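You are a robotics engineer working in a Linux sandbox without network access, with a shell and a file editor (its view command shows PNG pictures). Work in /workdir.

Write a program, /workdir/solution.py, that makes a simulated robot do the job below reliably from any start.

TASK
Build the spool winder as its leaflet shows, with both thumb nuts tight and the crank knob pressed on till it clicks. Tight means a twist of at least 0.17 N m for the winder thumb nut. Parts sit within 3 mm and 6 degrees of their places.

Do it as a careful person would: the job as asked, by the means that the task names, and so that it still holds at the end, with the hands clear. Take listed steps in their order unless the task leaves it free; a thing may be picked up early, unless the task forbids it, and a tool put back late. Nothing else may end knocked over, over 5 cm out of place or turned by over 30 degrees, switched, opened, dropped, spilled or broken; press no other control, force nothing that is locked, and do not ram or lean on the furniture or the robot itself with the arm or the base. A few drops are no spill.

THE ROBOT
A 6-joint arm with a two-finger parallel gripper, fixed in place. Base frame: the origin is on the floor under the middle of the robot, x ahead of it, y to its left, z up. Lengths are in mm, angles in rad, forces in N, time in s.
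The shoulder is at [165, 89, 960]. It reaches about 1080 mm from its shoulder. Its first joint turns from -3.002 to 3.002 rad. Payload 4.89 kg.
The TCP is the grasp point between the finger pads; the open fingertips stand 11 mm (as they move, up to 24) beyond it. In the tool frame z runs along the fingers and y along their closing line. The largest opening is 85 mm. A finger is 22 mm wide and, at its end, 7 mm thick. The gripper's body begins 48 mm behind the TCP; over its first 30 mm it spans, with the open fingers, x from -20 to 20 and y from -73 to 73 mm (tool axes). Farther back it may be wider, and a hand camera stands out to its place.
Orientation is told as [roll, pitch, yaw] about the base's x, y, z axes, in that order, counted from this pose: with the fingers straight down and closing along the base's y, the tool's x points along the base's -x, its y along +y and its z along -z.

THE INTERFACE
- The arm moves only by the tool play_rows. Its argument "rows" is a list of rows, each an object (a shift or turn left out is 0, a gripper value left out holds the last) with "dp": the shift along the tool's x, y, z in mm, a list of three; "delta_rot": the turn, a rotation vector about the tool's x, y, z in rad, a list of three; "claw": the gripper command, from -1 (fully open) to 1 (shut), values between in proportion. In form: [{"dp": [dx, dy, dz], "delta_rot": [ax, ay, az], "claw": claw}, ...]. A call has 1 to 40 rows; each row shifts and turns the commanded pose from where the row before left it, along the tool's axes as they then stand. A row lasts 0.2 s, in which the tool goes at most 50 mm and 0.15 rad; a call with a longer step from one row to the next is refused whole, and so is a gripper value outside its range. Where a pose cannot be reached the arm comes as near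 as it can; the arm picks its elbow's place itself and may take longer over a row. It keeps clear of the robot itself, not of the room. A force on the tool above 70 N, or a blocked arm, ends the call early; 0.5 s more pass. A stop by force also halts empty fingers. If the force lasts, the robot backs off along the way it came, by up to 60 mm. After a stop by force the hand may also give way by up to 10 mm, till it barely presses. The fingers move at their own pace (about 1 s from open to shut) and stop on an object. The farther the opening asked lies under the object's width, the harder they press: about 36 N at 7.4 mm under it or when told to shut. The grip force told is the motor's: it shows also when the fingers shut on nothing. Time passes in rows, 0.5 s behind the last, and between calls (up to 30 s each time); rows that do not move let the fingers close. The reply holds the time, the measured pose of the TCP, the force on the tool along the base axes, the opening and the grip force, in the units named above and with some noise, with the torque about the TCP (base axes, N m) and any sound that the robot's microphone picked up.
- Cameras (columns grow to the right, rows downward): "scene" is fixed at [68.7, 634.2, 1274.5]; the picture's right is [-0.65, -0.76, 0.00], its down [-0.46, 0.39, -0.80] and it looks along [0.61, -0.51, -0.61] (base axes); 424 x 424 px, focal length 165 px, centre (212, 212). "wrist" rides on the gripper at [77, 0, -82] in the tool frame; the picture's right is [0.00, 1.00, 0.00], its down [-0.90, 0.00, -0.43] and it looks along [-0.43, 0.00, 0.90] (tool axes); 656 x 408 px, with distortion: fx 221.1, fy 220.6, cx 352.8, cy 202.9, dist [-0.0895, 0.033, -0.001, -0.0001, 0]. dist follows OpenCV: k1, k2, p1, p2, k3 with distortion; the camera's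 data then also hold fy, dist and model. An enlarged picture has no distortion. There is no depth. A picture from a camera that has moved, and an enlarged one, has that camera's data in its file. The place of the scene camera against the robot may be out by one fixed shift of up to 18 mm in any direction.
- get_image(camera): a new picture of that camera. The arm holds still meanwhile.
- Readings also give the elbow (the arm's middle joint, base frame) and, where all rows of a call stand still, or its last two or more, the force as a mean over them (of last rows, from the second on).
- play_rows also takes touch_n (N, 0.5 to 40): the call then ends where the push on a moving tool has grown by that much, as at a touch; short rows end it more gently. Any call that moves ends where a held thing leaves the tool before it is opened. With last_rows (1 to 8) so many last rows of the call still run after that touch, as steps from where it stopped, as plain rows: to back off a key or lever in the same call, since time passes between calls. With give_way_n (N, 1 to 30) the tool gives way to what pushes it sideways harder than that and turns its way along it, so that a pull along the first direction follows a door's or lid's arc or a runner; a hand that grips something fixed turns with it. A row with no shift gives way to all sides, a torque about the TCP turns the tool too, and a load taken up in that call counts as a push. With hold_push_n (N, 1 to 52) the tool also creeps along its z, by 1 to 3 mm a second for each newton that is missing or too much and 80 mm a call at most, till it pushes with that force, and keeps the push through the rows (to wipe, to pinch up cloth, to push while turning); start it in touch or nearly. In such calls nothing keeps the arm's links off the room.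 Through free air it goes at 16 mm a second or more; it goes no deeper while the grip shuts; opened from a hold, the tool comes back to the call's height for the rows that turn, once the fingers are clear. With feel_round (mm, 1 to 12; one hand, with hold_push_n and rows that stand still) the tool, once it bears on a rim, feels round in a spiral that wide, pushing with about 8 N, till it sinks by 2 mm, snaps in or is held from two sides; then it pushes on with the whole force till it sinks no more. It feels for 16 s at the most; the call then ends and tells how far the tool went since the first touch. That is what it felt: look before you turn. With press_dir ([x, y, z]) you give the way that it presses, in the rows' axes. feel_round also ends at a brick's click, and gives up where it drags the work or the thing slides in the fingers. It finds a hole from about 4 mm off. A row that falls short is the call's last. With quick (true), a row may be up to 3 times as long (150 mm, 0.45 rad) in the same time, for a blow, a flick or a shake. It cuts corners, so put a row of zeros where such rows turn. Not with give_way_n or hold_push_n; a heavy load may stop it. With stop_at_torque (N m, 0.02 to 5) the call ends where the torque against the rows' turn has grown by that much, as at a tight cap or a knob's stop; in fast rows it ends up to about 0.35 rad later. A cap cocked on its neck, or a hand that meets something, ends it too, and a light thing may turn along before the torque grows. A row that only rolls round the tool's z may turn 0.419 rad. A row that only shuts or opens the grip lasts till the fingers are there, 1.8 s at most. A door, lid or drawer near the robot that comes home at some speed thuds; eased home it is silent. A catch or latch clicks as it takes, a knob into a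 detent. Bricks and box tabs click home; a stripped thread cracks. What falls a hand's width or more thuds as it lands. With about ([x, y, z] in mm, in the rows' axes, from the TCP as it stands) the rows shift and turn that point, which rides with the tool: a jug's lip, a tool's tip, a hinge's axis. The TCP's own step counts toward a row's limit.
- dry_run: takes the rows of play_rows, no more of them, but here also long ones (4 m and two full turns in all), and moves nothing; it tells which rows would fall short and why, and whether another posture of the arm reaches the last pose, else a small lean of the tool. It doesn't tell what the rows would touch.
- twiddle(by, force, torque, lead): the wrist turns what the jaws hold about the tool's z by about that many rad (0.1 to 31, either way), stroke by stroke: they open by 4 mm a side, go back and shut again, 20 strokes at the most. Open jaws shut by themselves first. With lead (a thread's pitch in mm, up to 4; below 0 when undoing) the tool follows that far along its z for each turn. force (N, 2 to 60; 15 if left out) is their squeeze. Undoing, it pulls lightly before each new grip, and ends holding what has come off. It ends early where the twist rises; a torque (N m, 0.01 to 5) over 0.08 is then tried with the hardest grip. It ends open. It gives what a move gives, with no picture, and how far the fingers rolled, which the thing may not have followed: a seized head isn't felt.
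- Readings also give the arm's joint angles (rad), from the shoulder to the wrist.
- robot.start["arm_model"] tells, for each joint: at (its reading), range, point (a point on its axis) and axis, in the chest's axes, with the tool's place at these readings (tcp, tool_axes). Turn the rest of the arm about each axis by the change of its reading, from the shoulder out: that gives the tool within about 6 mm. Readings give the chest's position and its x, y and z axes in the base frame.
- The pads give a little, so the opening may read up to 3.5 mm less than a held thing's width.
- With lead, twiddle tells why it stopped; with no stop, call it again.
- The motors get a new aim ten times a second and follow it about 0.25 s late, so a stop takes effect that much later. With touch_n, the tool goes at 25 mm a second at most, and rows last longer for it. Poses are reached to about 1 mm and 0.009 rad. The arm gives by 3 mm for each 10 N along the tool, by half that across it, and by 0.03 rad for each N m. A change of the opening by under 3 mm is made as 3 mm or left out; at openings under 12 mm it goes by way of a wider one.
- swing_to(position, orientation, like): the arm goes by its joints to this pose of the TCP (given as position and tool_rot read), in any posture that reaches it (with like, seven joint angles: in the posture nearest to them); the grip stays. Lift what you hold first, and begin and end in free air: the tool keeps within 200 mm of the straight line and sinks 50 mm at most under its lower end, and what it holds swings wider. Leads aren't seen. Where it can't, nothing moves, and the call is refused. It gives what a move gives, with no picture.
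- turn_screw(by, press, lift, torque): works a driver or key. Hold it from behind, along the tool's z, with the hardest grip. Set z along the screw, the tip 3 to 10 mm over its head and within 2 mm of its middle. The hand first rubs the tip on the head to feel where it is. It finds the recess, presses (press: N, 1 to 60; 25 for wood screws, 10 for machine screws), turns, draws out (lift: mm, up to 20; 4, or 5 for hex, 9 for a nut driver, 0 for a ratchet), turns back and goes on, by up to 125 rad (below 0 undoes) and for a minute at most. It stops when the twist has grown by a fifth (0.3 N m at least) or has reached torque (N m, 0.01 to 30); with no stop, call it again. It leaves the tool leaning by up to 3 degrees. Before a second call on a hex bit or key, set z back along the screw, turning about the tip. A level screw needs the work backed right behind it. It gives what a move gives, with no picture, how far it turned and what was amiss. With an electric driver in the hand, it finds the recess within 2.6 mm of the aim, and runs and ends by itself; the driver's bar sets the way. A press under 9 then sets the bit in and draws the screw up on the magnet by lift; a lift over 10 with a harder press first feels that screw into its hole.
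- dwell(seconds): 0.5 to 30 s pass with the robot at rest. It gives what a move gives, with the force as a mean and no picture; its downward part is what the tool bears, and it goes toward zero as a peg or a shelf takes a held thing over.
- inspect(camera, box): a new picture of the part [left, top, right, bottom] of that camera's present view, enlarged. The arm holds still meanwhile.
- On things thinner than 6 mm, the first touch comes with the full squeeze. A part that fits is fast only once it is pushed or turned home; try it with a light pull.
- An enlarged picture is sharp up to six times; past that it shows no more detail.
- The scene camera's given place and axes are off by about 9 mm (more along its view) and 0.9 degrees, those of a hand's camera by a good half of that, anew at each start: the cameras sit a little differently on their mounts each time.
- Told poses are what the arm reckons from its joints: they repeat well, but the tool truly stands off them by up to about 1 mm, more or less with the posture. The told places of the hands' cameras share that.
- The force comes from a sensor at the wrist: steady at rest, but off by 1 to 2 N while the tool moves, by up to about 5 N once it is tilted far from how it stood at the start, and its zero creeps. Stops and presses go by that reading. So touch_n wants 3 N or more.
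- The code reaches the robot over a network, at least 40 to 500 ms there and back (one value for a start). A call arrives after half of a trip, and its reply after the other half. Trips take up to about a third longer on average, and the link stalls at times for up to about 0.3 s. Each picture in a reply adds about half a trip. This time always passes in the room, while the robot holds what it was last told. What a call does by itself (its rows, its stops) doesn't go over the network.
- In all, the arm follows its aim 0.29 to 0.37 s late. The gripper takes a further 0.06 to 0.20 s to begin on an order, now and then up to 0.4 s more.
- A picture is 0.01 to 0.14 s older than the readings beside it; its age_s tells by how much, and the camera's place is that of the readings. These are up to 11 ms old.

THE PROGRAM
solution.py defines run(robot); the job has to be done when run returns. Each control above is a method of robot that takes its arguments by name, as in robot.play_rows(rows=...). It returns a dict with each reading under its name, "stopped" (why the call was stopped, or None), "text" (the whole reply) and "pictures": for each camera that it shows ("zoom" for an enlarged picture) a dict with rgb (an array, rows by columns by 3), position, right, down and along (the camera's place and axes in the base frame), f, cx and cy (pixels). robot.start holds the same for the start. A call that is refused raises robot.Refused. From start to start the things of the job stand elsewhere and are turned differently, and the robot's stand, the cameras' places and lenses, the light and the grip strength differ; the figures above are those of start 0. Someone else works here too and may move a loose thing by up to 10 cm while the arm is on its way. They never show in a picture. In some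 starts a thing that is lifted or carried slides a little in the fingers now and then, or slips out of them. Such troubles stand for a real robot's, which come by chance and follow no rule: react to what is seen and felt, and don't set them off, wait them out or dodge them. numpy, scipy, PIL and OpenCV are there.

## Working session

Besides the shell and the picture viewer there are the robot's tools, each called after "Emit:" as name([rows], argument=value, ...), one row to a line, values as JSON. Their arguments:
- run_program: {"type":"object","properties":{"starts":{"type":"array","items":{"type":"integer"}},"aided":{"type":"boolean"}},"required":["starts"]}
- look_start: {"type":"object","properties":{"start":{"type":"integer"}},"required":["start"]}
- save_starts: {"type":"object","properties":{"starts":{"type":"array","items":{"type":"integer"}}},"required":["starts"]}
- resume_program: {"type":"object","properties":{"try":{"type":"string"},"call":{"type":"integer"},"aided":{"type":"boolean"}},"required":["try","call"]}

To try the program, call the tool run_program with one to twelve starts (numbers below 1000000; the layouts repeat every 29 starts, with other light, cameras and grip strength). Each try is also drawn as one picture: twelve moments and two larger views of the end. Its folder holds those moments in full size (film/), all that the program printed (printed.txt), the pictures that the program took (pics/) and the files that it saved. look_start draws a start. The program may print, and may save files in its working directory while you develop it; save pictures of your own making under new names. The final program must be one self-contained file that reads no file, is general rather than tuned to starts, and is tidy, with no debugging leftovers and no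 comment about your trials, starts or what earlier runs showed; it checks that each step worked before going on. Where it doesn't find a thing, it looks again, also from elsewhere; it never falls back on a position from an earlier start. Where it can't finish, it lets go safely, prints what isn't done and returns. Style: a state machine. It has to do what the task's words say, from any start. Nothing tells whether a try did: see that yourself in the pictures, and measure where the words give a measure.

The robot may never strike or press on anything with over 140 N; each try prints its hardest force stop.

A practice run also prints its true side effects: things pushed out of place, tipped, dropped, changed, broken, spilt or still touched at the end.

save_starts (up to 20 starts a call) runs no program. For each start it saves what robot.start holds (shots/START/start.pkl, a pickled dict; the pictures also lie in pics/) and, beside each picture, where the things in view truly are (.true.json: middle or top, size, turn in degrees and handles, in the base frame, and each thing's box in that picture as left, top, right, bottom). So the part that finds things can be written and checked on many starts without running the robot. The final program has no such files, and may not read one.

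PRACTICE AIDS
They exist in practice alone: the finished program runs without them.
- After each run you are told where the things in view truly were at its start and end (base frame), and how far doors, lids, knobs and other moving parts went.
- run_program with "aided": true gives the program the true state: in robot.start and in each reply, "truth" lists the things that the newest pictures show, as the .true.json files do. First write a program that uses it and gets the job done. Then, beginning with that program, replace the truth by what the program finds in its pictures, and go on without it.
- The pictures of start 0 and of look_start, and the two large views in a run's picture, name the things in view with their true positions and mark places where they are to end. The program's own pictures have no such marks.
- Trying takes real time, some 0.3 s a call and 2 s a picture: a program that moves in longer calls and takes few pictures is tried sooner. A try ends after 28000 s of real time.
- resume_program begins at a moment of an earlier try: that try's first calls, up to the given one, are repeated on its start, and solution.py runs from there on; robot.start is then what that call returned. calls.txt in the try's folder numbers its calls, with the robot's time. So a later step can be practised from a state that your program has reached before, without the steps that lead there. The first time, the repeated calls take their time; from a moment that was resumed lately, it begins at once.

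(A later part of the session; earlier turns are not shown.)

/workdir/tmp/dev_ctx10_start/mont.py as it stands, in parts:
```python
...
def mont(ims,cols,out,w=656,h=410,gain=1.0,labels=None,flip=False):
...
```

Emit:
run_program(starts=[61,65,68,69,70,71,72,73,74,75,76,77], aided=false)

```text
start 61: the program ran to its end; ended at 2091 s after 964 calls; force stops 0; side effects: none; picture: runs/053_start61/film.png
truly, at the start (base frame, mm): gear spacer middle [640.0, 371.0, 755.0], turned -108.0 degrees; bridge pillar middle [699.0, -151.0, 766.0], turned -129.0 degrees; crank gear middle [380.0, 566.0, 779.0], turned 53.0 degrees; double gear middle [256.0, 498.0, 761.0], turned 110.0 degrees; idler gear middle [494.0, 459.0, 759.0], turned 0.0 degrees; spindle gear middle [308.0, 359.0, 773.0], turned 36.0 degrees; gear bridge middle [497.0, 155.0, 764.0], turned -45.0 degrees; winder crank middle [702.0, 317.0, 763.0], turned -168.0 degrees; spool hub middle [706.0, -46.0, 780.0], turned 32.0 degrees; guide post middle [925.0, 52.0, 810.0], turned -45.0 degrees; guide roller middle [909.0, 218.0, 748.0], turned -15.0 degrees; winder thumb nut middle [762.0, 277.0, 749.0], turned 131.0 degrees; winder thumb nut middle [420.0, 115.0, 751.0], turned -152.0 degrees; crank knob middle [652.0, -97.0, 759.0], turned 21.0 degrees; winder base middle [595.0, 252.0, 786.0], turned -45.0 degrees; winder kit board middle [566.0, 221.0, 751.0], turned -45.0 degrees
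truly, at the end (base frame, mm): steel axle middle [572.0, 256.0, 780.0], turned -32.0 degrees; steel axle middle [613.0, 215.0, 780.0], turned -30.0 degrees; gear spacer middle [613.0, 215.0, 771.0], turned -139.0 degrees; bridge pillar middle [682.0, 146.0, 782.0], turned 57.0 degrees; crank gear middle [532.0, 297.0, 795.0], turned 46.0 degrees; double gear middle [573.0, 256.0, 781.0], turned -6.0 degrees; idler gear middle [613.0, 215.0, 787.0], turned -11.0 degrees; spindle gear middle [643.0, 185.0, 801.0], turned -2.0 degrees; gear bridge middle [586.0, 242.0, 804.0], turned -45.0 degrees; winder crank middle [544.0, 285.0, 824.0], turned -45.0 degrees; spool hub middle [643.0, 185.0, 841.0], turned 89.0 degrees; guide post middle [623.0, 288.0, 812.0], turned -95.0 degrees; guide roller middle [622.0, 288.0, 860.0], turned 0.0 degrees; winder thumb nut middle [682.0, 146.0, 816.0], turned 55.0 degrees; winder thumb nut middle [490.0, 339.0, 816.0], turned 174.0 degrees; crank knob middle [558.0, 271.0, 836.0], turned 100.0 degrees
A thumb nut bears a twist of 0.27 N m.
A thumb nut bears a twist of 0.24 N m.
Setback in CHECK: the guide post is not seen on its seat
Looking for a missing guide post.
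The spool winder is built.

start 65: the program ran to its end; ended at 1774 s after 853 calls; force stops 0; side effects: none; picture: runs/053_start65/film.png
truly, at the start (base frame, mm): steel axle middle [725.0, 691.0, 776.0], turned 0.0 degrees; gear spacer middle [518.0, 503.0, 755.0], turned -9.0 degrees; bridge pillar middle [506.0, 409.0, 766.0], turned 35.0 degrees; bridge pillar middle [695.0, 656.0, 766.0], turned 49.0 degrees; crank gear middle [130.0, 621.0, 779.0], turned -90.0 degrees; double gear middle [4.0, 537.0, 765.0], turned 73.0 degrees; idler gear middle [155.0, 455.0, 759.0], turned 126.0 degrees; spindle gear middle [77.0, 434.0, 773.0], turned 101.0 degrees; gear bridge middle [392.0, 461.0, 764.0], turned 0.0 degrees; winder crank middle [538.0, 751.0, 754.0], turned -21.0 degrees; spool hub middle [649.0, 389.0, 780.0], turned -176.0 degrees; guide post middle [767.0, 691.0, 810.0], turned 0.0 degrees; guide roller middle [689.0, 603.0, 757.0], turned 6.0 degrees; winder thumb nut middle [591.0, 520.0, 756.0], turned -160.0 degrees; winder thumb nut middle [790.0, 402.0, 756.0], turned -92.0 degrees; crank knob middle [650.0, 787.0, 750.0], turned -165.0 degrees
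truly, at the end (base frame, mm): steel axle middle [374.0, 586.0, 780.0], turned 1.0 degrees; steel axle middle [431.0, 586.0, 780.0], turned -15.0 degrees; gear spacer middle [431.0, 586.0, 771.0], turned -38.0 degrees; bridge pillar middle [529.0, 585.0, 782.0], turned 34.0 degrees; crank gear middle [317.0, 586.0, 795.0], turned -89.0 degrees; double gear middle [374.0, 586.0, 781.0], turned 43.0 degrees; idler gear middle [431.0, 586.0, 787.0], turned 80.0 degrees; spindle gear middle [474.0, 586.0, 801.0], turned 73.0 degrees; gear bridge middle [393.0, 586.0, 804.0], turned 0.0 degrees; winder crank middle [333.0, 586.0, 824.0], turned 1.0 degrees; spool hub middle [474.0, 586.0, 841.0], turned 162.0 degrees; guide post middle [387.0, 644.0, 812.0], turned 15.0 degrees; guide roller middle [387.0, 644.0, 860.0], turned 21.0 degrees; winder thumb nut middle [257.0, 586.0, 816.0], turned -159.0 degrees; winder thumb nut middle [529.0, 586.0, 816.0], turned -97.0 degrees; crank knob middle [354.0, 587.0, 836.0], turned -25.0 degrees
A thumb nut bears a twist of 0.26 N m.
A thumb nut bears a twist of 0.25 N m.
The spool winder is built.

start 68: the program ran to its end; ended at 1662 s after 755 calls; force stops 0; side effects: none; picture: runs/053_start68/film.png
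truly, at the start (base frame, mm): steel axle middle [649.0, 641.0, 776.0], turned 0.0 degrees; steel axle middle [691.0, 641.0, 776.0], turned 0.0 degrees; steel axle middle [733.0, 641.0, 776.0], turned 0.0 degrees; gear spacer middle [400.0, 367.0, 755.0], turned -91.0 degrees; gear spacer middle [727.0, 724.0, 746.0], turned -108.0 degrees; bridge pillar middle [795.0, 513.0, 766.0], turned -6.0 degrees; bridge pillar middle [580.0, 757.0, 757.0], turned 32.0 degrees; crank gear middle [32.0, 618.0, 777.0], turned -6.0 degrees; double gear middle [81.0, 458.0, 765.0], turned 141.0 degrees; idler gear middle [241.0, 636.0, 759.0], turned -71.0 degrees; spindle gear middle [199.0, 419.0, 773.0], turned -67.0 degrees; gear bridge middle [442.0, 411.0, 764.0], turned 0.0 degrees; winder crank middle [636.0, 412.0, 763.0], turned -40.0 degrees; spool hub middle [804.0, 425.0, 780.0], turned 76.0 degrees; guide post middle [817.0, 641.0, 810.0], turned 0.0 degrees; guide roller middle [739.0, 327.0, 753.0], turned 115.0 degrees
truly, at the end (base frame, mm): steel axle middle [424.0, 536.0, 780.0], turned 15.0 degrees; steel axle middle [481.0, 535.0, 780.0], turned 0.0 degrees; gear spacer middle [481.0, 535.0, 771.0], turned -137.0 degrees; bridge pillar middle [578.0, 535.0, 782.0], turned -6.0 degrees; bridge pillar middle [306.0, 536.0, 782.0], turned 32.0 degrees; crank gear middle [367.0, 536.0, 795.0], turned -93.0 degrees; double gear middle [424.0, 536.0, 781.0], turned 114.0 degrees; idler gear middle [481.0, 535.0, 787.0], turned -123.0 degrees; spindle gear middle [524.0, 535.0, 801.0], turned -103.0 degrees; gear bridge middle [443.0, 535.0, 804.0], turned 0.0 degrees; winder crank middle [383.0, 535.0, 824.0], turned -3.0 degrees; spool hub middle [524.0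, 535.0, 841.0], turned 75.0 degrees; guide post middle [437.0, 593.0, 812.0], turned 15.0 degrees; guide roller middle [437.0, 593.0, 860.0], turned 67.0 degrees; winder thumb nut middle [578.0, 535.0, 816.0], turned 97.0 degrees; winder thumb nut middle [306.0, 536.0, 816.0], turned 38.0 degrees
A thumb nut bears a twist of 0.26 N m.
A thumb nut bears a twist of 0.31 N m.
The spool winder is built.

start 69: the program ran to its end; ended at 2049 s after 860 calls; force stops 0; side effects: none; picture: runs/053_start69/film.png
truly, at the start (base frame, mm): steel axle middle [741.0, -99.0, 776.0], turned -90.0 degrees; steel axle middle [741.0, -141.0, 776.0], turned -90.0 degrees; steel axle middle [741.0, -183.0, 776.0], turned -90.0 degrees; steel axle middle [741.0, -225.0, 776.0], turned -90.0 degrees; bridge pillar middle [464.0, -18.0, 766.0], turned 60.0 degrees; bridge pillar middle [446.0, -250.0, 766.0], turned -152.0 degrees; crank gear middle [724.0, 458.0, 779.0], turned 148.0 degrees; double gear middle [560.0, 503.0, 765.0], turned 88.0 degrees; idler gear middle [644.0, 354.0, 759.0], turned -145.0 degrees; spindle gear middle [513.0, 348.0, 773.0], turned -118.0 degrees; gear bridge middle [511.0, 108.0, 764.0], turned -90.0 degrees; winder crank middle [581.0, -95.0, 763.0], turned -65.0 degrees; spool hub middle [607.0, -239.0, 780.0], turned 29.0 degrees; guide post middle [741.0, -267.0, 810.0], turned -90.0 degrees; guide roller middle [884.0, -153.0, 748.0], turned -87.0 degrees; winder thumb nut middle [794.0, -35.0, 747.0], turned 105.0 degrees
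truly, at the end (base frame, mm): steel axle middle [635.0, 70.0, 780.0], turned -58.0 degrees; crank gear middle [636.0, 185.0, 795.0], turned 87.0 degrees; double gear middle [637.0, 127.0, 781.0], turned 66.0 degrees; idler gear middle [635.0, 70.0, 787.0], turned 99.0 degrees; spindle gear middle [636.0, 27.0, 801.0], turned -145.0 degrees; gear bridge middle [635.0, 108.0, 804.0], turned -90.0 degrees; winder crank middle [635.0, 168.0, 824.0], turned -93.0 degrees; spool hub middle [636.0, 27.0, 841.0], turned 127.0 degrees; guide post middle [694.0, 114.0, 812.0], turned -60.0 degrees; guide roller middle [693.0, 114.0, 860.0], turned -72.0 degrees; winder thumb nut middle [636.0, 244.0, 816.0], turned 86.0 degrees; crank knob middle [634.0, 148.0, 836.0], turned -109.0 degrees; winder base middle [649.0, 107.0, 786.0], turned -90.0 degrees; winder kit board middle [606.0, 106.0, 751.0], turned -90.0 degrees; towel middle [887.0, 121.0, 767.0], its own corners [[827.0, 122.0, 741.0], [889.0, 52.0, 759.0], [824.0, 100.0, 790.0], [893.0, 245.0, 741.0]], 22% lying open
A thumb nut bears a twist of 0.25 N m.
A thumb nut bears a twist of 0.27 N m.
Setback in FIT: the arm stopped on its way: stopped in row 1: the held thing left the tool; the commanded pose is now the measured one
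The spool winder is built.

start 70: the program ran to its end; ended at 1700 s after 760 calls; force stops 0; side effects: none; picture: runs/053_start70/film.png
truly, at the start (base frame, mm): gear spacer middle [532.0, 463.0, 755.0], turned 39.0 degrees; crank gear middle [-20.0, 611.0, 777.0], turned 154.0 degrees; double gear middle [-38.0, 458.0, 756.0], turned -87.0 degrees; idler gear middle [139.0, 429.0, 759.0], turned -169.0 degrees; spindle gear middle [176.0, 541.0, 773.0], turned -20.0 degrees; gear bridge middle [392.0, 411.0, 764.0], turned 0.0 degrees; winder crank middle [602.0, 395.0, 763.0], turned 154.0 degrees; spool hub middle [700.0, 350.0, 780.0], turned -119.0 degrees; guide roller middle [548.0, 710.0, 748.0], turned 37.0 degrees; winder thumb nut middle [484.0, 637.0, 756.0], turned 87.0 degrees; winder thumb nut middle [527.0, 351.0, 756.0], turned 50.0 degrees; crank knob middle [675.0, 733.0, 750.0], turned 143.0 degrees; fan carrier middle [-338.0, 686.0, 764.0], turned 90.0 degrees
truly, at the end (base frame, mm): steel axle middle [374.0, 536.0, 780.0], turned -1.0 degrees; steel axle middle [431.0, 536.0, 780.0], turned 19.0 degrees; gear spacer middle [431.0, 536.0, 771.0], turned 9.0 degrees; bridge pillar middle [528.0, 536.0, 782.0], turned 117.0 degrees; crank gear middle [316.0, 537.0, 795.0], turned -179.0 degrees; double gear middle [374.0, 536.0, 781.0], turned -129.0 degrees; idler gear middle [431.0, 537.0, 787.0], turned 173.0 degrees; spindle gear middle [474.0, 535.0, 801.0], turned -103.0 degrees; gear bridge middle [393.0, 536.0, 804.0], turned 0.0 degrees; winder crank middle [333.0, 537.0, 824.0], turned 1.0 degrees; spool hub middle [474.0, 535.0, 841.0], turned -105.0 degrees; guide post middle [386.0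, 594.0, 812.0], turned 14.0 degrees; guide roller middle [386.0, 594.0, 860.0], turned 37.0 degrees; winder thumb nut middle [256.0, 536.0, 816.0], turned 60.0 degrees; winder thumb nut middle [528.0, 536.0, 816.0], turned 39.0 degrees; crank knob middle [353.0, 537.0, 836.0], turned -132.0 degrees
A thumb nut bears a twist of 0.30 N m.
A thumb nut bears a twist of 0.29 N m.
The spool winder is built.

start 71: the program ran to its end; ended at 1956 s after 771 calls; force stops 0; side effects: none; picture: runs/053_start71/film.png
truly, at the start (base frame, mm): steel axle middle [806.0, 100.0, 776.0], turned -45.0 degrees; steel axle middle [836.0, 71.0, 776.0], turned -45.0 degrees; steel axle middle [865.0, 41.0, 776.0], turned -45.0 degrees; steel axle middle [895.0, 11.0, 776.0], turned -45.0 degrees; gear spacer middle [637.0, -29.0, 755.0], turned -88.0 degrees; gear spacer middle [832.0, 33.0, 755.0], turned -29.0 degrees; bridge pillar middle [837.0, 230.0, 757.0], turned 88.0 degrees; bridge pillar middle [862.0, 165.0, 757.0], turned -135.0 degrees; crank gear middle [387.0, 475.0, 779.0], turned -144.0 degrees; double gear middle [341.0, 354.0, 765.0], turned -66.0 degrees; idler gear middle [491.0, 364.0, 759.0], turned -7.0 degrees; spindle gear middle [288.0, 274.0, 773.0], turned -43.0 degrees; gear bridge middle [497.0, 84.0, 764.0], turned -45.0 degrees; winder crank middle [652.0, -124.0, 763.0], turned 32.0 degrees; spool hub middle [778.0, -54.0, 780.0], turned 115.0 degrees; guide post middle [925.0, -18.0, 810.0], turned -45.0 degrees
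truly, at the end (base frame, mm): steel axle middle [573.0, 186.0, 780.0], turned -44.0 degrees; steel axle middle [613.0, 145.0, 780.0], turned -45.0 degrees; gear spacer middle [613.0, 145.0, 771.0], turned -88.0 degrees; bridge pillar middle [681.0, 76.0, 782.0], turned -136.0 degrees; crank gear middle [532.0, 226.0, 795.0], turned -133.0 degrees; double gear middle [573.0, 186.0, 781.0], turned -94.0 degrees; idler gear middle [613.0, 145.0, 787.0], turned -64.0 degrees; spindle gear middle [644.0, 115.0, 801.0], turned -104.0 degrees; gear bridge middle [586.0, 172.0, 804.0], turned -45.0 degrees; winder crank middle [544.0, 215.0, 824.0], turned -43.0 degrees; spool hub middle [644.0, 115.0, 841.0], turned 78.0 degrees; guide post middle [623.0, 218.0, 812.0], turned -15.0 degrees; guide roller middle [622.0, 218.0, 860.0], turned 36.0 degrees; winder thumb nut middle [490.0, 269.0, 816.0], turned 23.0 degrees; winder thumb nut middle [682.0, 76.0, 816.0], turned 26.0 degrees; crank knob middle [560.0, 201.0, 836.0], turned -172.0 degrees
A thumb nut bears a twist of 0.26 N m.
A thumb nut bears a twist of 0.27 N m.
Setback in PICK: the crank is no longer where it was measured
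Looking for a missing crank.
The spool winder is built.

start 72: the program ran to its end; ended at 1912 s after 889 calls; force stops 0; side effects: none; picture: runs/053_start72/film.png
truly, at the start (base frame, mm): steel axle middle [806.0, 171.0, 776.0], turned -45.0 degrees; steel axle middle [836.0, 141.0, 776.0], turned -45.0 degrees; steel axle middle [865.0, 112.0, 776.0], turned -45.0 degrees; gear spacer middle [738.0, 63.0, 755.0], turned 5.0 degrees; gear spacer middle [590.0, -72.0, 746.0], turned -47.0 degrees; bridge pillar middle [544.0, 13.0, 766.0], turned -155.0 degrees; bridge pillar middle [829.0, -68.0, 766.0], turned 3.0 degrees; crank gear middle [332.0, 601.0, 774.0], turned 5.0 degrees; double gear middle [255.0, 472.0, 765.0], turned -16.0 degrees; idler gear middle [303.0, 288.0, 759.0], turned -21.0 degrees; spindle gear middle [508.0, 445.0, 773.0], turned -106.0 degrees; gear bridge middle [497.0, 155.0, 764.0], turned -45.0 degrees; winder crank middle [693.0, 11.0, 763.0], turned -140.0 degrees; spool hub middle [770.0, -11.0, 780.0], turned 143.0 degrees; guide post middle [925.0, 52.0, 810.0], turned -45.0 degrees; winder thumb nut middle [713.0, 351.0, 747.0], turned -12.0 degrees
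truly, at the end (base frame, mm): steel axle middle [572.0, 257.0, 780.0], turned -26.0 degrees; steel axle middle [612.0, 216.0, 780.0], turned -31.0 degrees; gear spacer middle [612.0, 216.0, 771.0], turned 19.0 degrees; crank gear middle [532.0, 298.0, 795.0], turned -135.0 degrees; double gear middle [572.0, 256.0, 781.0], turned -35.0 degrees; idler gear middle [612.0, 216.0, 787.0], turned -88.0 degrees; spindle gear middle [643.0, 186.0, 801.0], turned -130.0 degrees; gear bridge middle [586.0, 243.0, 804.0], turned -45.0 degrees; winder crank middle [544.0, 286.0, 824.0], turned -46.0 degrees; spool hub middle [644.0, 186.0, 841.0], turned -130.0 degrees; guide post middle [623.0, 288.0, 812.0], turned -30.0 degrees; guide roller middle [622.0, 289.0, 860.0], turned 130.0 degrees; winder thumb nut middle [490.0, 340.0, 816.0], turned -40.0 degrees; crank knob middle [558.0, 271.0, 836.0], turned -47.0 degrees; winder base middle [595.0, 252.0, 786.0], turned -45.0 degrees; winder kit board middle [566.0, 221.0, 751.0], turned -45.0 degrees
Setback in FIT: the arm stopped on its way: stopped in row 10: the held thing left the tool; the commanded pose is now the measured one
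Looking for a missing double gear.
A thumb nut bears a twist of 0.27 N m.
A thumb nut bears a twist of 0.27 N m.
Setback in FIT: the arm stopped on its way: stopped in row 4: the held thing left the tool; the commanded pose is now the measured one
Looking for a missing crank knob.
The spool winder is built.

start 73: the program ran to its end; ended at 1729 s after 743 calls; force stops 0; side effects: none; picture: runs/053_start73/film.png
truly, at the start (base frame, mm): steel axle middle [841.0, 206.0, 776.0], turned -45.0 degrees; steel axle middle [871.0, 177.0, 776.0], turned -45.0 degrees; steel axle middle [901.0, 147.0, 776.0], turned -45.0 degrees; steel axle middle [931.0, 117.0, 776.0], turned -45.0 degrees; gear spacer middle [779.0, 330.0, 750.0], turned 163.0 degrees; bridge pillar middle [974.0, 189.0, 757.0], turned 24.0 degrees; bridge pillar middle [742.0, -110.0, 766.0], turned -129.0 degrees; crank gear middle [418.0, 566.0, 779.0], turned 9.0 degrees; double gear middle [296.0, 503.0, 765.0], turned -72.0 degrees; idler gear middle [313.0, 392.0, 759.0], turned 41.0 degrees; spindle gear middle [365.0, 341.0, 773.0], turned -80.0 degrees; gear bridge middle [532.0, 190.0, 764.0], turned -45.0 degrees; winder crank middle [680.0, -1.0, 763.0], turned 32.0 degrees; spool hub middle [778.0, -41.0, 780.0], turned -45.0 degrees; guide post middle [960.0, 88.0, 810.0], turned -45.0 degrees; winder thumb nut middle [708.0, 88.0, 756.0], turned 110.0 degrees
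truly, at the end (base frame, mm): steel axle middle [608.0, 292.0, 780.0], turned -34.0 degrees; steel axle middle [649.0, 252.0, 780.0], turned -21.0 degrees; crank gear middle [568.0, 332.0, 795.0], turned -45.0 degrees; double gear middle [608.0, 292.0, 781.0], turned -107.0 degrees; idler gear middle [649.0, 252.0, 787.0], turned 12.0 degrees; spindle gear middle [679.0, 222.0, 801.0], turned -105.0 degrees; gear bridge middle [621.0, 278.0, 804.0], turned -45.0 degrees; winder crank middle [580.0, 321.0, 824.0], turned -44.0 degrees; spool hub middle [679.0, 222.0, 841.0], turned -15.0 degrees; guide post middle [658.0, 324.0, 812.0], turned -30.0 degrees; guide roller middle [658.0, 324.0, 860.0], turned 146.0 degrees; winder thumb nut middle [525.0, 375.0, 816.0], turned 107.0 degrees; crank knob middle [595.0, 307.0, 836.0], turned -154.0 degrees; winder base middle [631.0, 287.0, 786.0], turned -45.0 degrees; winder kit board middle [601.0, 256.0, 751.0], turned -45.0 degrees; towel middle [789.0, 465.0, 767.0], its own corners [[746.0, 423.0, 741.0], [839.0, 417.0, 759.0], [760.0, 405.0, 790.0], [706.0, 557.0, 741.0]], 22% lying open
A thumb nut bears a twist of 0.27 N m.
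A thumb nut bears a twist of 0.26 N m.
The spool winder is built.

start 74: the program ran to its end; ended at 1948 s after 824 calls; force stops 0; side effects: none; picture: runs/053_start74/film.png
truly, at the start (base frame, mm): steel axle middle [841.0, 65.0, 776.0], turned -45.0 degrees; steel axle middle [871.0, 35.0, 776.0], turned -45.0 degrees; steel axle middle [901.0, 6.0, 776.0], turned -45.0 degrees; gear spacer middle [665.0, 270.0, 755.0], turned 103.0 degrees; gear spacer middle [861.0, -165.0, 755.0], turned -174.0 degrees; bridge pillar middle [793.0, -160.0, 766.0], turned 126.0 degrees; bridge pillar middle [975.0, 11.0, 749.0], turned -45.0 degrees; crank gear middle [331.0, 432.0, 777.0], turned 25.0 degrees; double gear middle [363.0, 272.0, 765.0], turned 132.0 degrees; idler gear middle [544.0, 343.0, 759.0], turned 71.0 degrees; spindle gear middle [411.0, 202.0, 773.0], turned 47.0 degrees; gear bridge middle [532.0, 49.0, 764.0], turned -45.0 degrees; winder crank middle [685.0, -162.0, 763.0], turned -45.0 degrees; spool hub middle [749.0, -233.0, 780.0], turned -105.0 degrees; guide post middle [960.0, -54.0, 810.0], turned -45.0 degrees; guide roller middle [781.0, -81.0, 757.0], turned -67.0 degrees
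truly, at the end (base frame, mm): steel axle middle [608.0, 150.0, 780.0], turned -44.0 degrees; steel axle middle [648.0, 110.0, 780.0], turned -19.0 degrees; gear spacer middle [648.0, 110.0, 771.0], turned 88.0 degrees; bridge pillar middle [717.0, 41.0, 782.0], turned -130.0 degrees; crank gear middle [567.0, 192.0, 795.0], turned -133.0 degrees; double gear middle [607.0, 150.0, 781.0], turned 109.0 degrees; idler gear middle [649.0, 110.0, 787.0], turned 29.0 degrees; spindle gear middle [678.0, 80.0, 801.0], turned 7.0 degrees; gear bridge middle [621.0, 137.0, 804.0], turned -45.0 degrees; winder crank middle [579.0, 180.0, 824.0], turned -43.0 degrees; spool hub middle [678.0, 80.0, 841.0], turned -86.0 degrees; guide post middle [658.0, 183.0, 812.0], turned -30.0 degrees; guide roller middle [657.0, 182.0, 860.0], turned -111.0 degrees; winder thumb nut middle [525.0, 234.0, 816.0], turned -112.0 degrees; winder thumb nut middle [717.0, 41.0, 816.0], turned 7.0 degrees; crank knob middle [594.0, 166.0, 836.0], turned -171.0 degrees
A thumb nut bears a twist of 0.28 N m.
A thumb nut bears a twist of 0.28 N m.
The spool winder is built.

start 75: the program ran to its end; ended at 1774 s after 826 calls; force stops 0; side effects: none; picture: runs/053_start75/film.png
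truly, at the start (base frame, mm): steel axle middle [871.0, 177.0, 776.0], turned -45.0 degrees; steel axle middle [901.0, 147.0, 776.0], turned -45.0 degrees; steel axle middle [931.0, 117.0, 776.0], turned -45.0 degrees; gear spacer middle [735.0, 84.0, 755.0], turned 47.0 degrees; gear spacer middle [548.0, 84.0, 755.0], turned -136.0 degrees; bridge pillar middle [834.0, 328.0, 757.0], turned -20.0 degrees; crank gear middle [420.0, 581.0, 779.0], turned 114.0 degrees; double gear middle [301.0, 506.0, 765.0], turned -79.0 degrees; idler gear middle [385.0, 366.0, 759.0], turned 105.0 degrees; spindle gear middle [458.0, 438.0, 773.0], turned 128.0 degrees; gear bridge middle [532.0, 190.0, 764.0], turned -45.0 degrees; winder crank middle [725.0, 365.0, 763.0], turned 105.0 degrees; spool hub middle [643.0, 6.0, 780.0], turned 46.0 degrees; guide post middle [960.0, 88.0, 810.0], turned -45.0 degrees; guide roller middle [954.0, 156.0, 753.0], turned -14.0 degrees; winder thumb nut middle [854.0, 280.0, 747.0], turned 82.0 degrees
truly, at the end (base frame, mm): steel axle middle [608.0, 292.0, 780.0], turned -31.0 degrees; steel axle middle [649.0, 251.0, 780.0], turned -34.0 degrees; bridge pillar middle [717.0, 182.0, 782.0], turned -35.0 degrees; crank gear middle [568.0, 333.0, 795.0], turned 47.0 degrees; double gear middle [608.0, 291.0, 781.0], turned -102.0 degrees; idler gear middle [649.0, 252.0, 787.0], turned 57.0 degrees; spindle gear middle [678.0, 220.0, 801.0], turned 78.0 degrees; gear bridge middle [622.0, 278.0, 804.0], turned -45.0 degrees; winder crank middle [579.0, 322.0, 824.0], turned -43.0 degrees; spool hub middle [678.0, 220.0, 841.0], turned 75.0 degrees; guide post middle [658.0, 323.0, 812.0], turned -30.0 degrees; guide roller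 middle [658.0, 323.0, 860.0], turned -41.0 degrees; winder thumb nut middle [525.0, 375.0, 816.0], turned 58.0 degrees; winder thumb nut middle [717.0, 182.0, 816.0], turned -25.0 degrees; crank knob middle [595.0, 308.0, 836.0], turned 64.0 degrees; winder base middle [631.0, 287.0, 786.0], turned -45.0 degrees
Setback in PICK: the spacer is no longer where it was measured
Looking for a missing spacer.
Looking for a missing pillar.
A thumb nut bears a twist of 0.28 N m.
A thumb nut bears a twist of 0.30 N m.
The spool winder is built.

start 76: the program ran to its end; ended at 1712 s after 776 calls; force stops 0; side effects: none; picture: runs/053_start76/film.png
truly, at the start (base frame, mm): steel axle middle [806.0, 100.0, 776.0], turned -45.0 degrees; steel axle middle [836.0, 71.0, 776.0], turned -45.0 degrees; steel axle middle [865.0, 41.0, 776.0], turned -45.0 degrees; steel axle middle [895.0, 11.0, 776.0], turned -45.0 degrees; gear spacer middle [808.0, 172.0, 749.0], turned -45.0 degrees; gear spacer middle [1009.0, 69.0, 746.0], turned 69.0 degrees; bridge pillar middle [643.0, -144.0, 766.0], turned -172.0 degrees; bridge pillar middle [753.0, 266.0, 757.0], turned 107.0 degrees; crank gear middle [337.0, 510.0, 776.0], turned 108.0 degrees; double gear middle [308.0, 366.0, 765.0], turned -45.0 degrees; idler gear middle [417.0, 327.0, 759.0], turned 91.0 degrees; spindle gear middle [267.0, 279.0, 773.0], turned 31.0 degrees; gear bridge middle [497.0, 84.0, 764.0], turned -45.0 degrees; winder crank middle [673.0, -89.0, 763.0], turned 45.0 degrees; spool hub middle [728.0, -161.0, 780.0], turned -120.0 degrees; guide post middle [925.0, -18.0, 810.0], turned -45.0 degrees
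truly, at the end (base frame, mm): steel axle middle [572.0, 185.0, 780.0], turned -55.0 degrees; steel axle middle [613.0, 145.0, 780.0], turned -55.0 degrees; bridge pillar middle [682.0, 76.0, 782.0], turned -142.0 degrees; crank gear middle [532.0, 226.0, 795.0], turned -42.0 degrees; double gear middle [572.0, 185.0, 781.0], turned -86.0 degrees; idler gear middle [613.0, 146.0, 787.0], turned 31.0 degrees; spindle gear middle [643.0, 114.0, 801.0], turned 2.0 degrees; gear bridge middle [586.0, 172.0, 804.0], turned -45.0 degrees; winder crank middle [544.0, 215.0, 824.0], turned -43.0 degrees; spool hub middle [643.0, 114.0, 841.0], turned -89.0 degrees; guide post middle [622.0, 218.0, 812.0], turned -17.0 degrees; guide roller middle [622.0, 218.0, 860.0], turned -77.0 degrees; winder thumb nut middle [489.0, 268.0, 816.0], turned -55.0 degrees; winder thumb nut middle [682.0, 76.0, 816.0], turned -84.0 degrees; crank knob middle [559.0, 201.0, 836.0], turned -172.0 degrees; winder base middle [595.0, 181.0, 786.0], turned -45.0 degrees
A thumb nut bears a twist of 0.27 N m.
A thumb nut bears a twist of 0.27 N m.
The spool winder is built.

start 77: the program ran to its end; ended at 1761 s after 787 calls; force stops 0; side effects: none; picture: runs/053_start77/film.png
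truly, at the start (base frame, mm): steel axle middle [549.0, 691.0, 776.0], turned 0.0 degrees; steel axle middle [591.0, 691.0, 776.0], turned 0.0 degrees; steel axle middle [633.0, 691.0, 776.0], turned 0.0 degrees; steel axle middle [675.0, 691.0, 776.0], turned 0.0 degrees; gear spacer middle [537.0, 568.0, 755.0], turned -131.0 degrees; gear spacer middle [538.0, 790.0, 746.0], turned -81.0 degrees; bridge pillar middle [586.0, 834.0, 757.0], turned -53.0 degrees; bridge pillar middle [737.0, 489.0, 766.0], turned 5.0 degrees; crank gear middle [28.0, 670.0, 779.0], turned 18.0 degrees; double gear middle [-16.0, 505.0, 765.0], turned -17.0 degrees; idler gear middle [143.0, 692.0, 759.0], turned 145.0 degrees; spindle gear middle [147.0, 412.0, 773.0], turned -109.0 degrees; gear bridge middle [342.0, 461.0, 764.0], turned 0.0 degrees; winder crank middle [415.0, 720.0, 763.0], turned -116.0 degrees; spool hub middle [698.0, 414.0, 780.0], turned 124.0 degrees; guide post middle [717.0, 691.0, 810.0], turned 0.0 degrees
truly, at the end (base frame, mm): steel axle middle [323.0, 586.0, 780.0], turned 13.0 degrees; steel axle middle [381.0, 587.0, 780.0], turned 17.0 degrees; bridge pillar middle [478.0, 587.0, 782.0], turned 20.0 degrees; crank gear middle [266.0, 586.0, 795.0], turned 0.0 degrees; double gear middle [323.0, 586.0, 781.0], turned -27.0 degrees; idler gear middle [381.0, 587.0, 787.0], turned 76.0 degrees; spindle gear middle [423.0, 587.0, 801.0], turned -128.0 degrees; gear bridge middle [342.0, 586.0, 804.0], turned 0.0 degrees; winder crank middle [282.0, 586.0, 824.0], turned 0.0 degrees; spool hub middle [423.0, 587.0, 841.0], turned -128.0 degrees; guide post middle [336.0, 644.0, 812.0], turned 15.0 degrees; guide roller middle [336.0,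 644.0, 860.0], turned 50.0 degrees; winder thumb nut middle [206.0, 586.0, 816.0], turned -39.0 degrees; winder thumb nut middle [478.0, 587.0, 816.0], turned -45.0 degrees; crank knob middle [303.0, 586.0, 836.0], turned -131.0 degrees; winder base middle [343.0, 599.0, 786.0], turned 0.0 degrees
Setback in PICK: the fingers read 0 mm: they do not hold the spacer
Looking for a missing spacer.
A thumb nut bears a twist of 0.28 N m.
A thumb nut bears a twist of 0.26 N m.
The spool winder is built.
```

```bash
cd /workdir && python3 - <<'EOF'
import sys; sys.path.insert(0,'dev')
from mont import *
from PIL import Image
ks=[61,65,68,69,70,71,72,73,74,75,76,77]
ims=[np.array(Image.open('runs/053_start%d/film.png'%k).convert('RGB').crop((640,600,1280,1000))) for k in ks]
mont(ims[:6],3,'tmp/m.png',w=640,h=400,labels=ks[:6]); mont(ims[6:],3,'tmp/m2.png',w=640,h=400,labels=ks[6:])
EOF
ls runs/053_start61 runs/053_start61/film
```

```text
runs/053_start61:
calls.txt
film
film.png
pics
printed.txt
solution.py

runs/053_start61/film:
00_0s.png
01_49s.png
02_120s.png
03_195s.png
04_309s.png
05_435s.png
06_667s.png
07_891s.png
08_1140s.png
09_1486s.png
10_1736s.png
11_2091s.png
```

View /workdir/tmp/m.png

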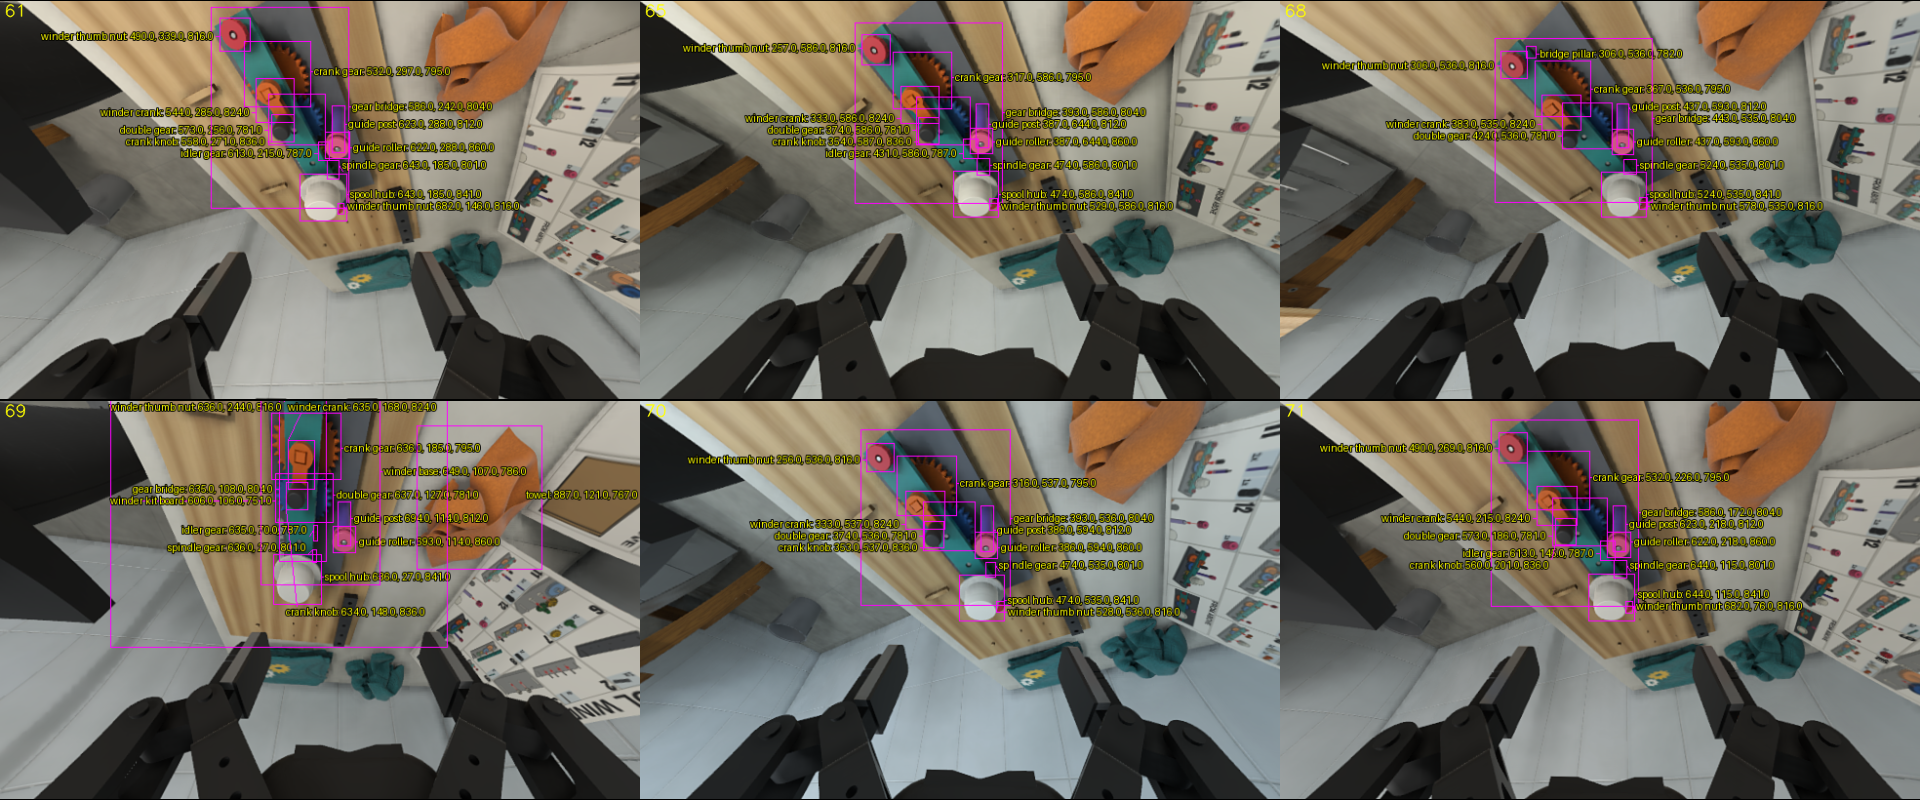

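View /workdir/tmp/m2.png

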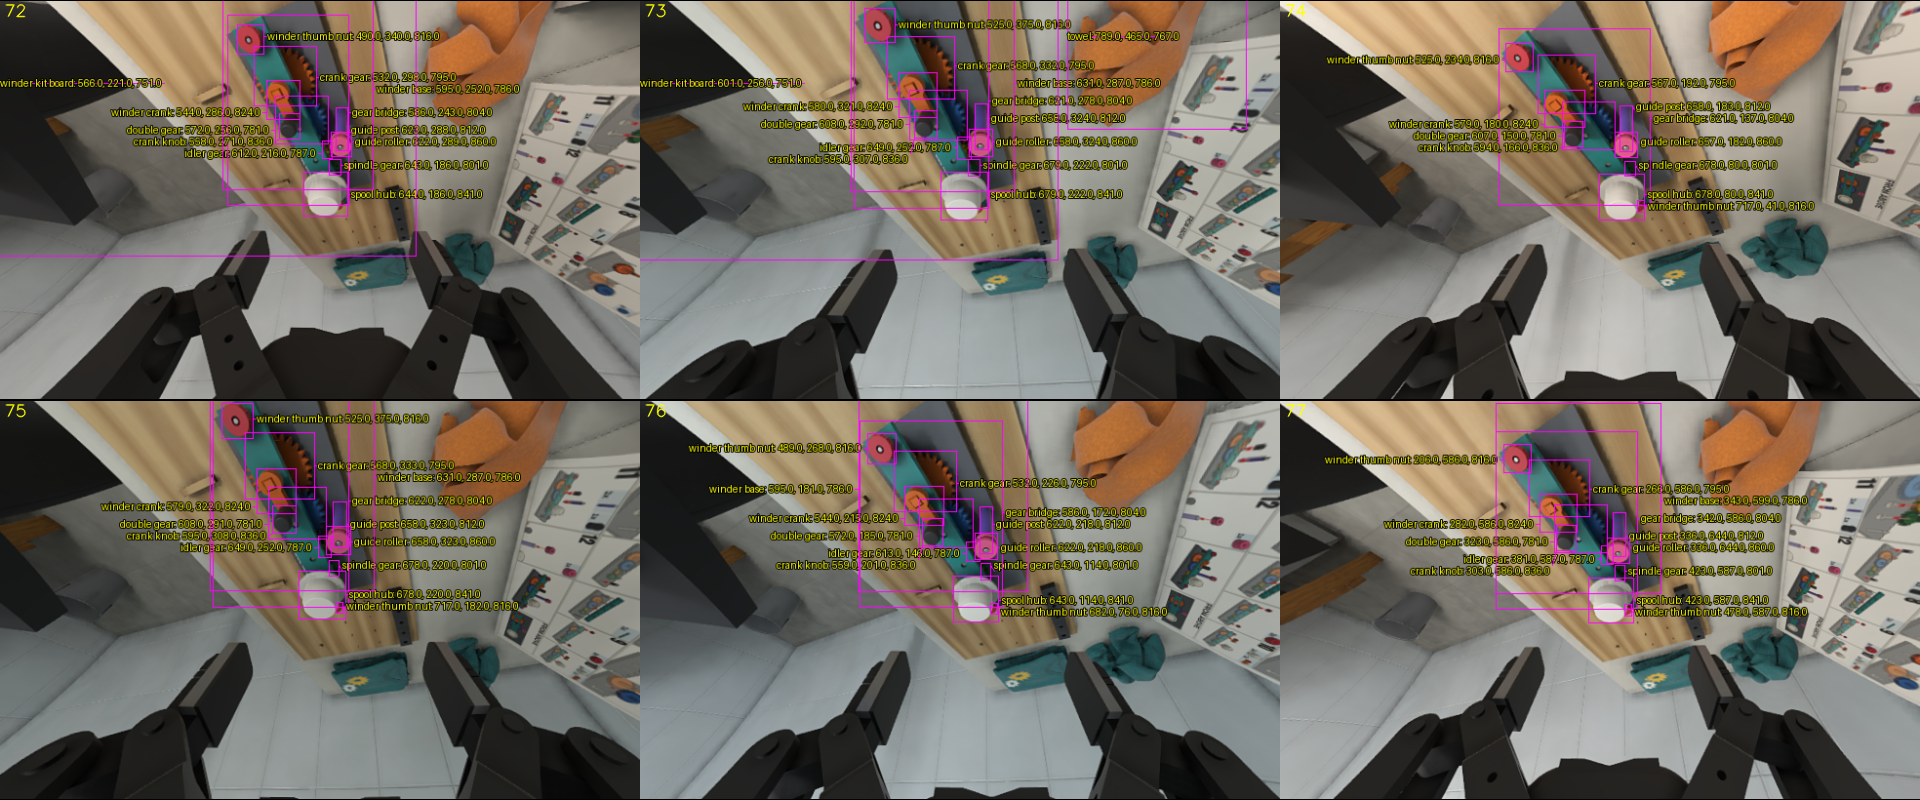

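```bash
cd /workdir && python3 - <<'EOF'
import sys,re; sys.path.insert(0,'dev')
from mont import *
from PIL import Image
def pics(k): return sorted(glob.glob('runs/053_start%d/pics/*zoom.png'%k),key=lambda f:int(re.findall(r'/(\d+)_',f)[-1]))
ims=[];lab=[]
for k in (69,72,73):
    fs=pics(k)[-75:]
    # pictures with the white hub and a red nut
    sc=[]
    for f in fs:
        im=np.array(Image.open(f).convert('RGB')).astype(int)
        red=((im[...,0]>1.9*im[...,1])&(im[...,0]>70)&(im[...,2]>0.8*im[...,1])).mean(); teal=((im[...,1]>1.8*im[...,0])&(im[...,1]>50)).mean()
        white=((im.min(2)>120)&(np.ptp(im,axis=2)<25))[100:-100,200:-200].mean()
        sc.append(min(red*20,teal*8,white))
    for i in sorted(np.argsort(sc)[-2:]): ims.append(np.array(Image.open(fs[i]).convert('RGB'))); lab.append('%d %s'%(k,fs[i].split('/')[-1][:4]))
mont(ims,6,'tmp/m.png',w=300,h=190,labels=lab)
fs=pics(61)[-66:-12]
mont([np.array(Image.open(f).convert('RGB')) for f in fs],9,'tmp/m2.png',w=210,h=131,labels=[f.split('/')[-1][:4] for f in fs])
EOF
```

```text
(no output)
```

View /workdir/tmp/m.png

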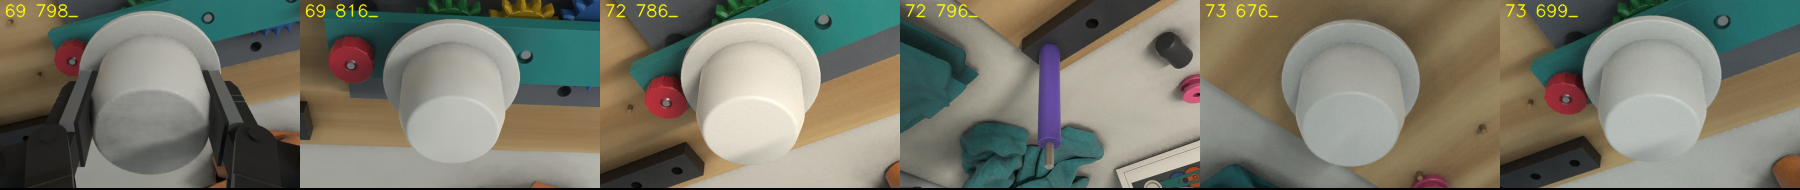

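View /workdir/tmp/m2.png

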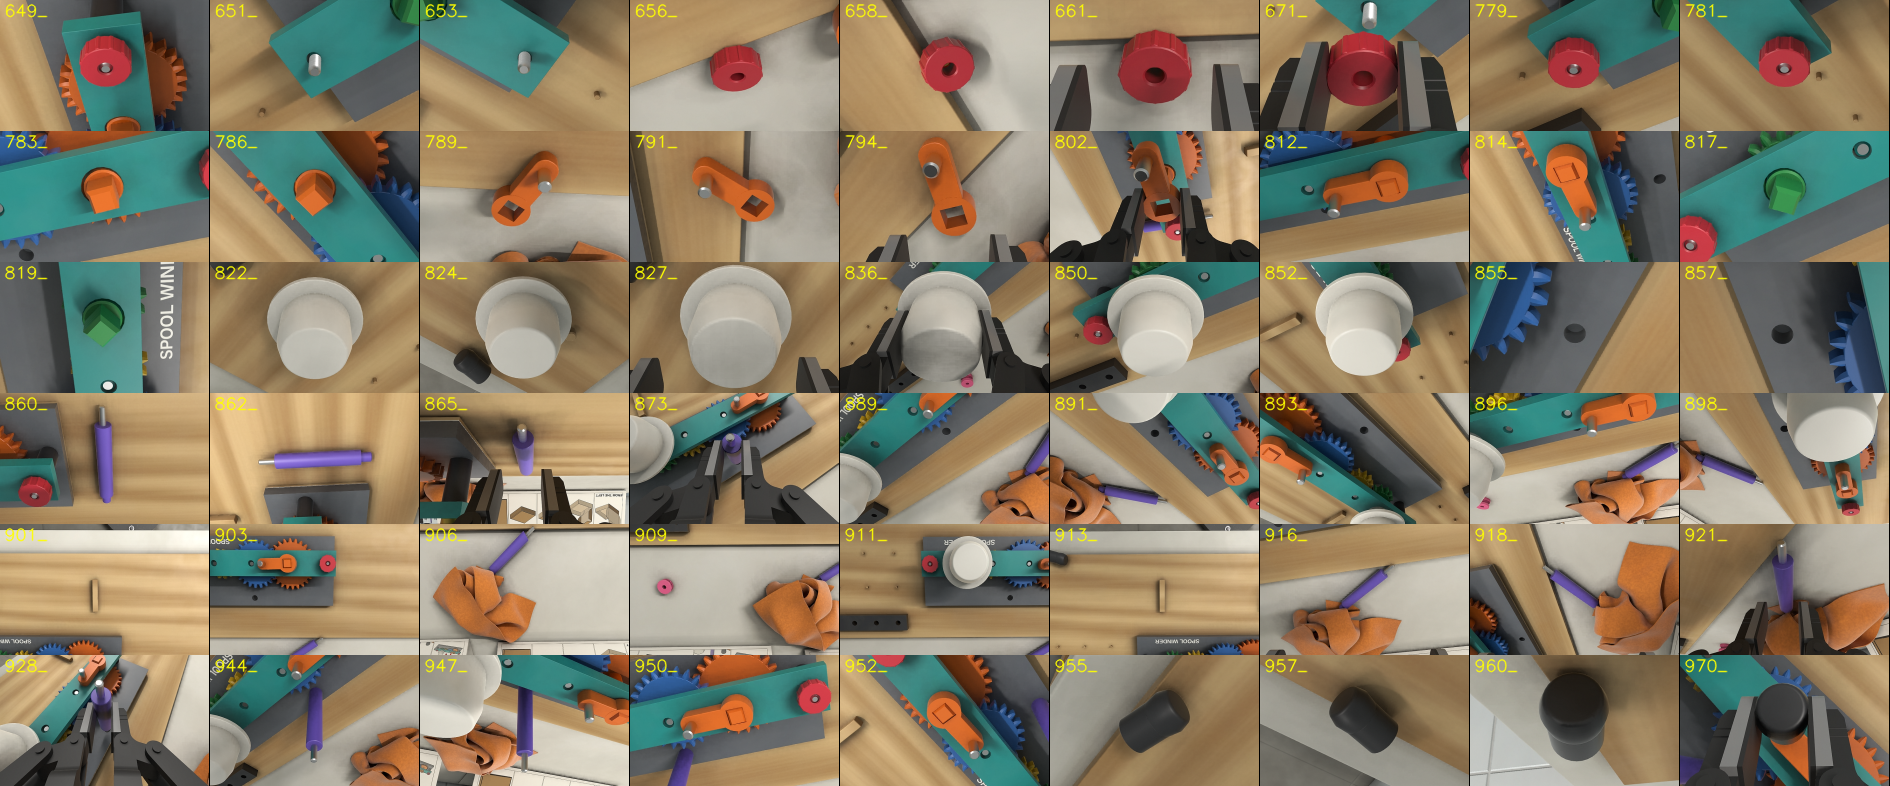

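```bash
cd /workdir && python3 - <<'EOF'
import sys,re; sys.path.insert(0,'dev')
from mont import *
from PIL import Image
def pics(k): return sorted(glob.glob('runs/053_start%d/pics/*zoom.png'%k),key=lambda f:int(re.findall(r'/(\d+)_',f)[-1]))
fs=pics(61)[21:21+72]
mont([np.array(Image.open(f).convert('RGB')) for f in fs],12,'tmp/m.png',w=160,h=100,labels=[f.split('/')[-1][:4] for f in fs])
fs=pics(77)[55:55+36]
mont([np.array(Image.open(f).convert('RGB')) for f in fs],9,'tmp/m2.png',w=210,h=131,labels=[f.split('/')[-1][:4] for f in fs])
EOF
```

```text
(no output)
```

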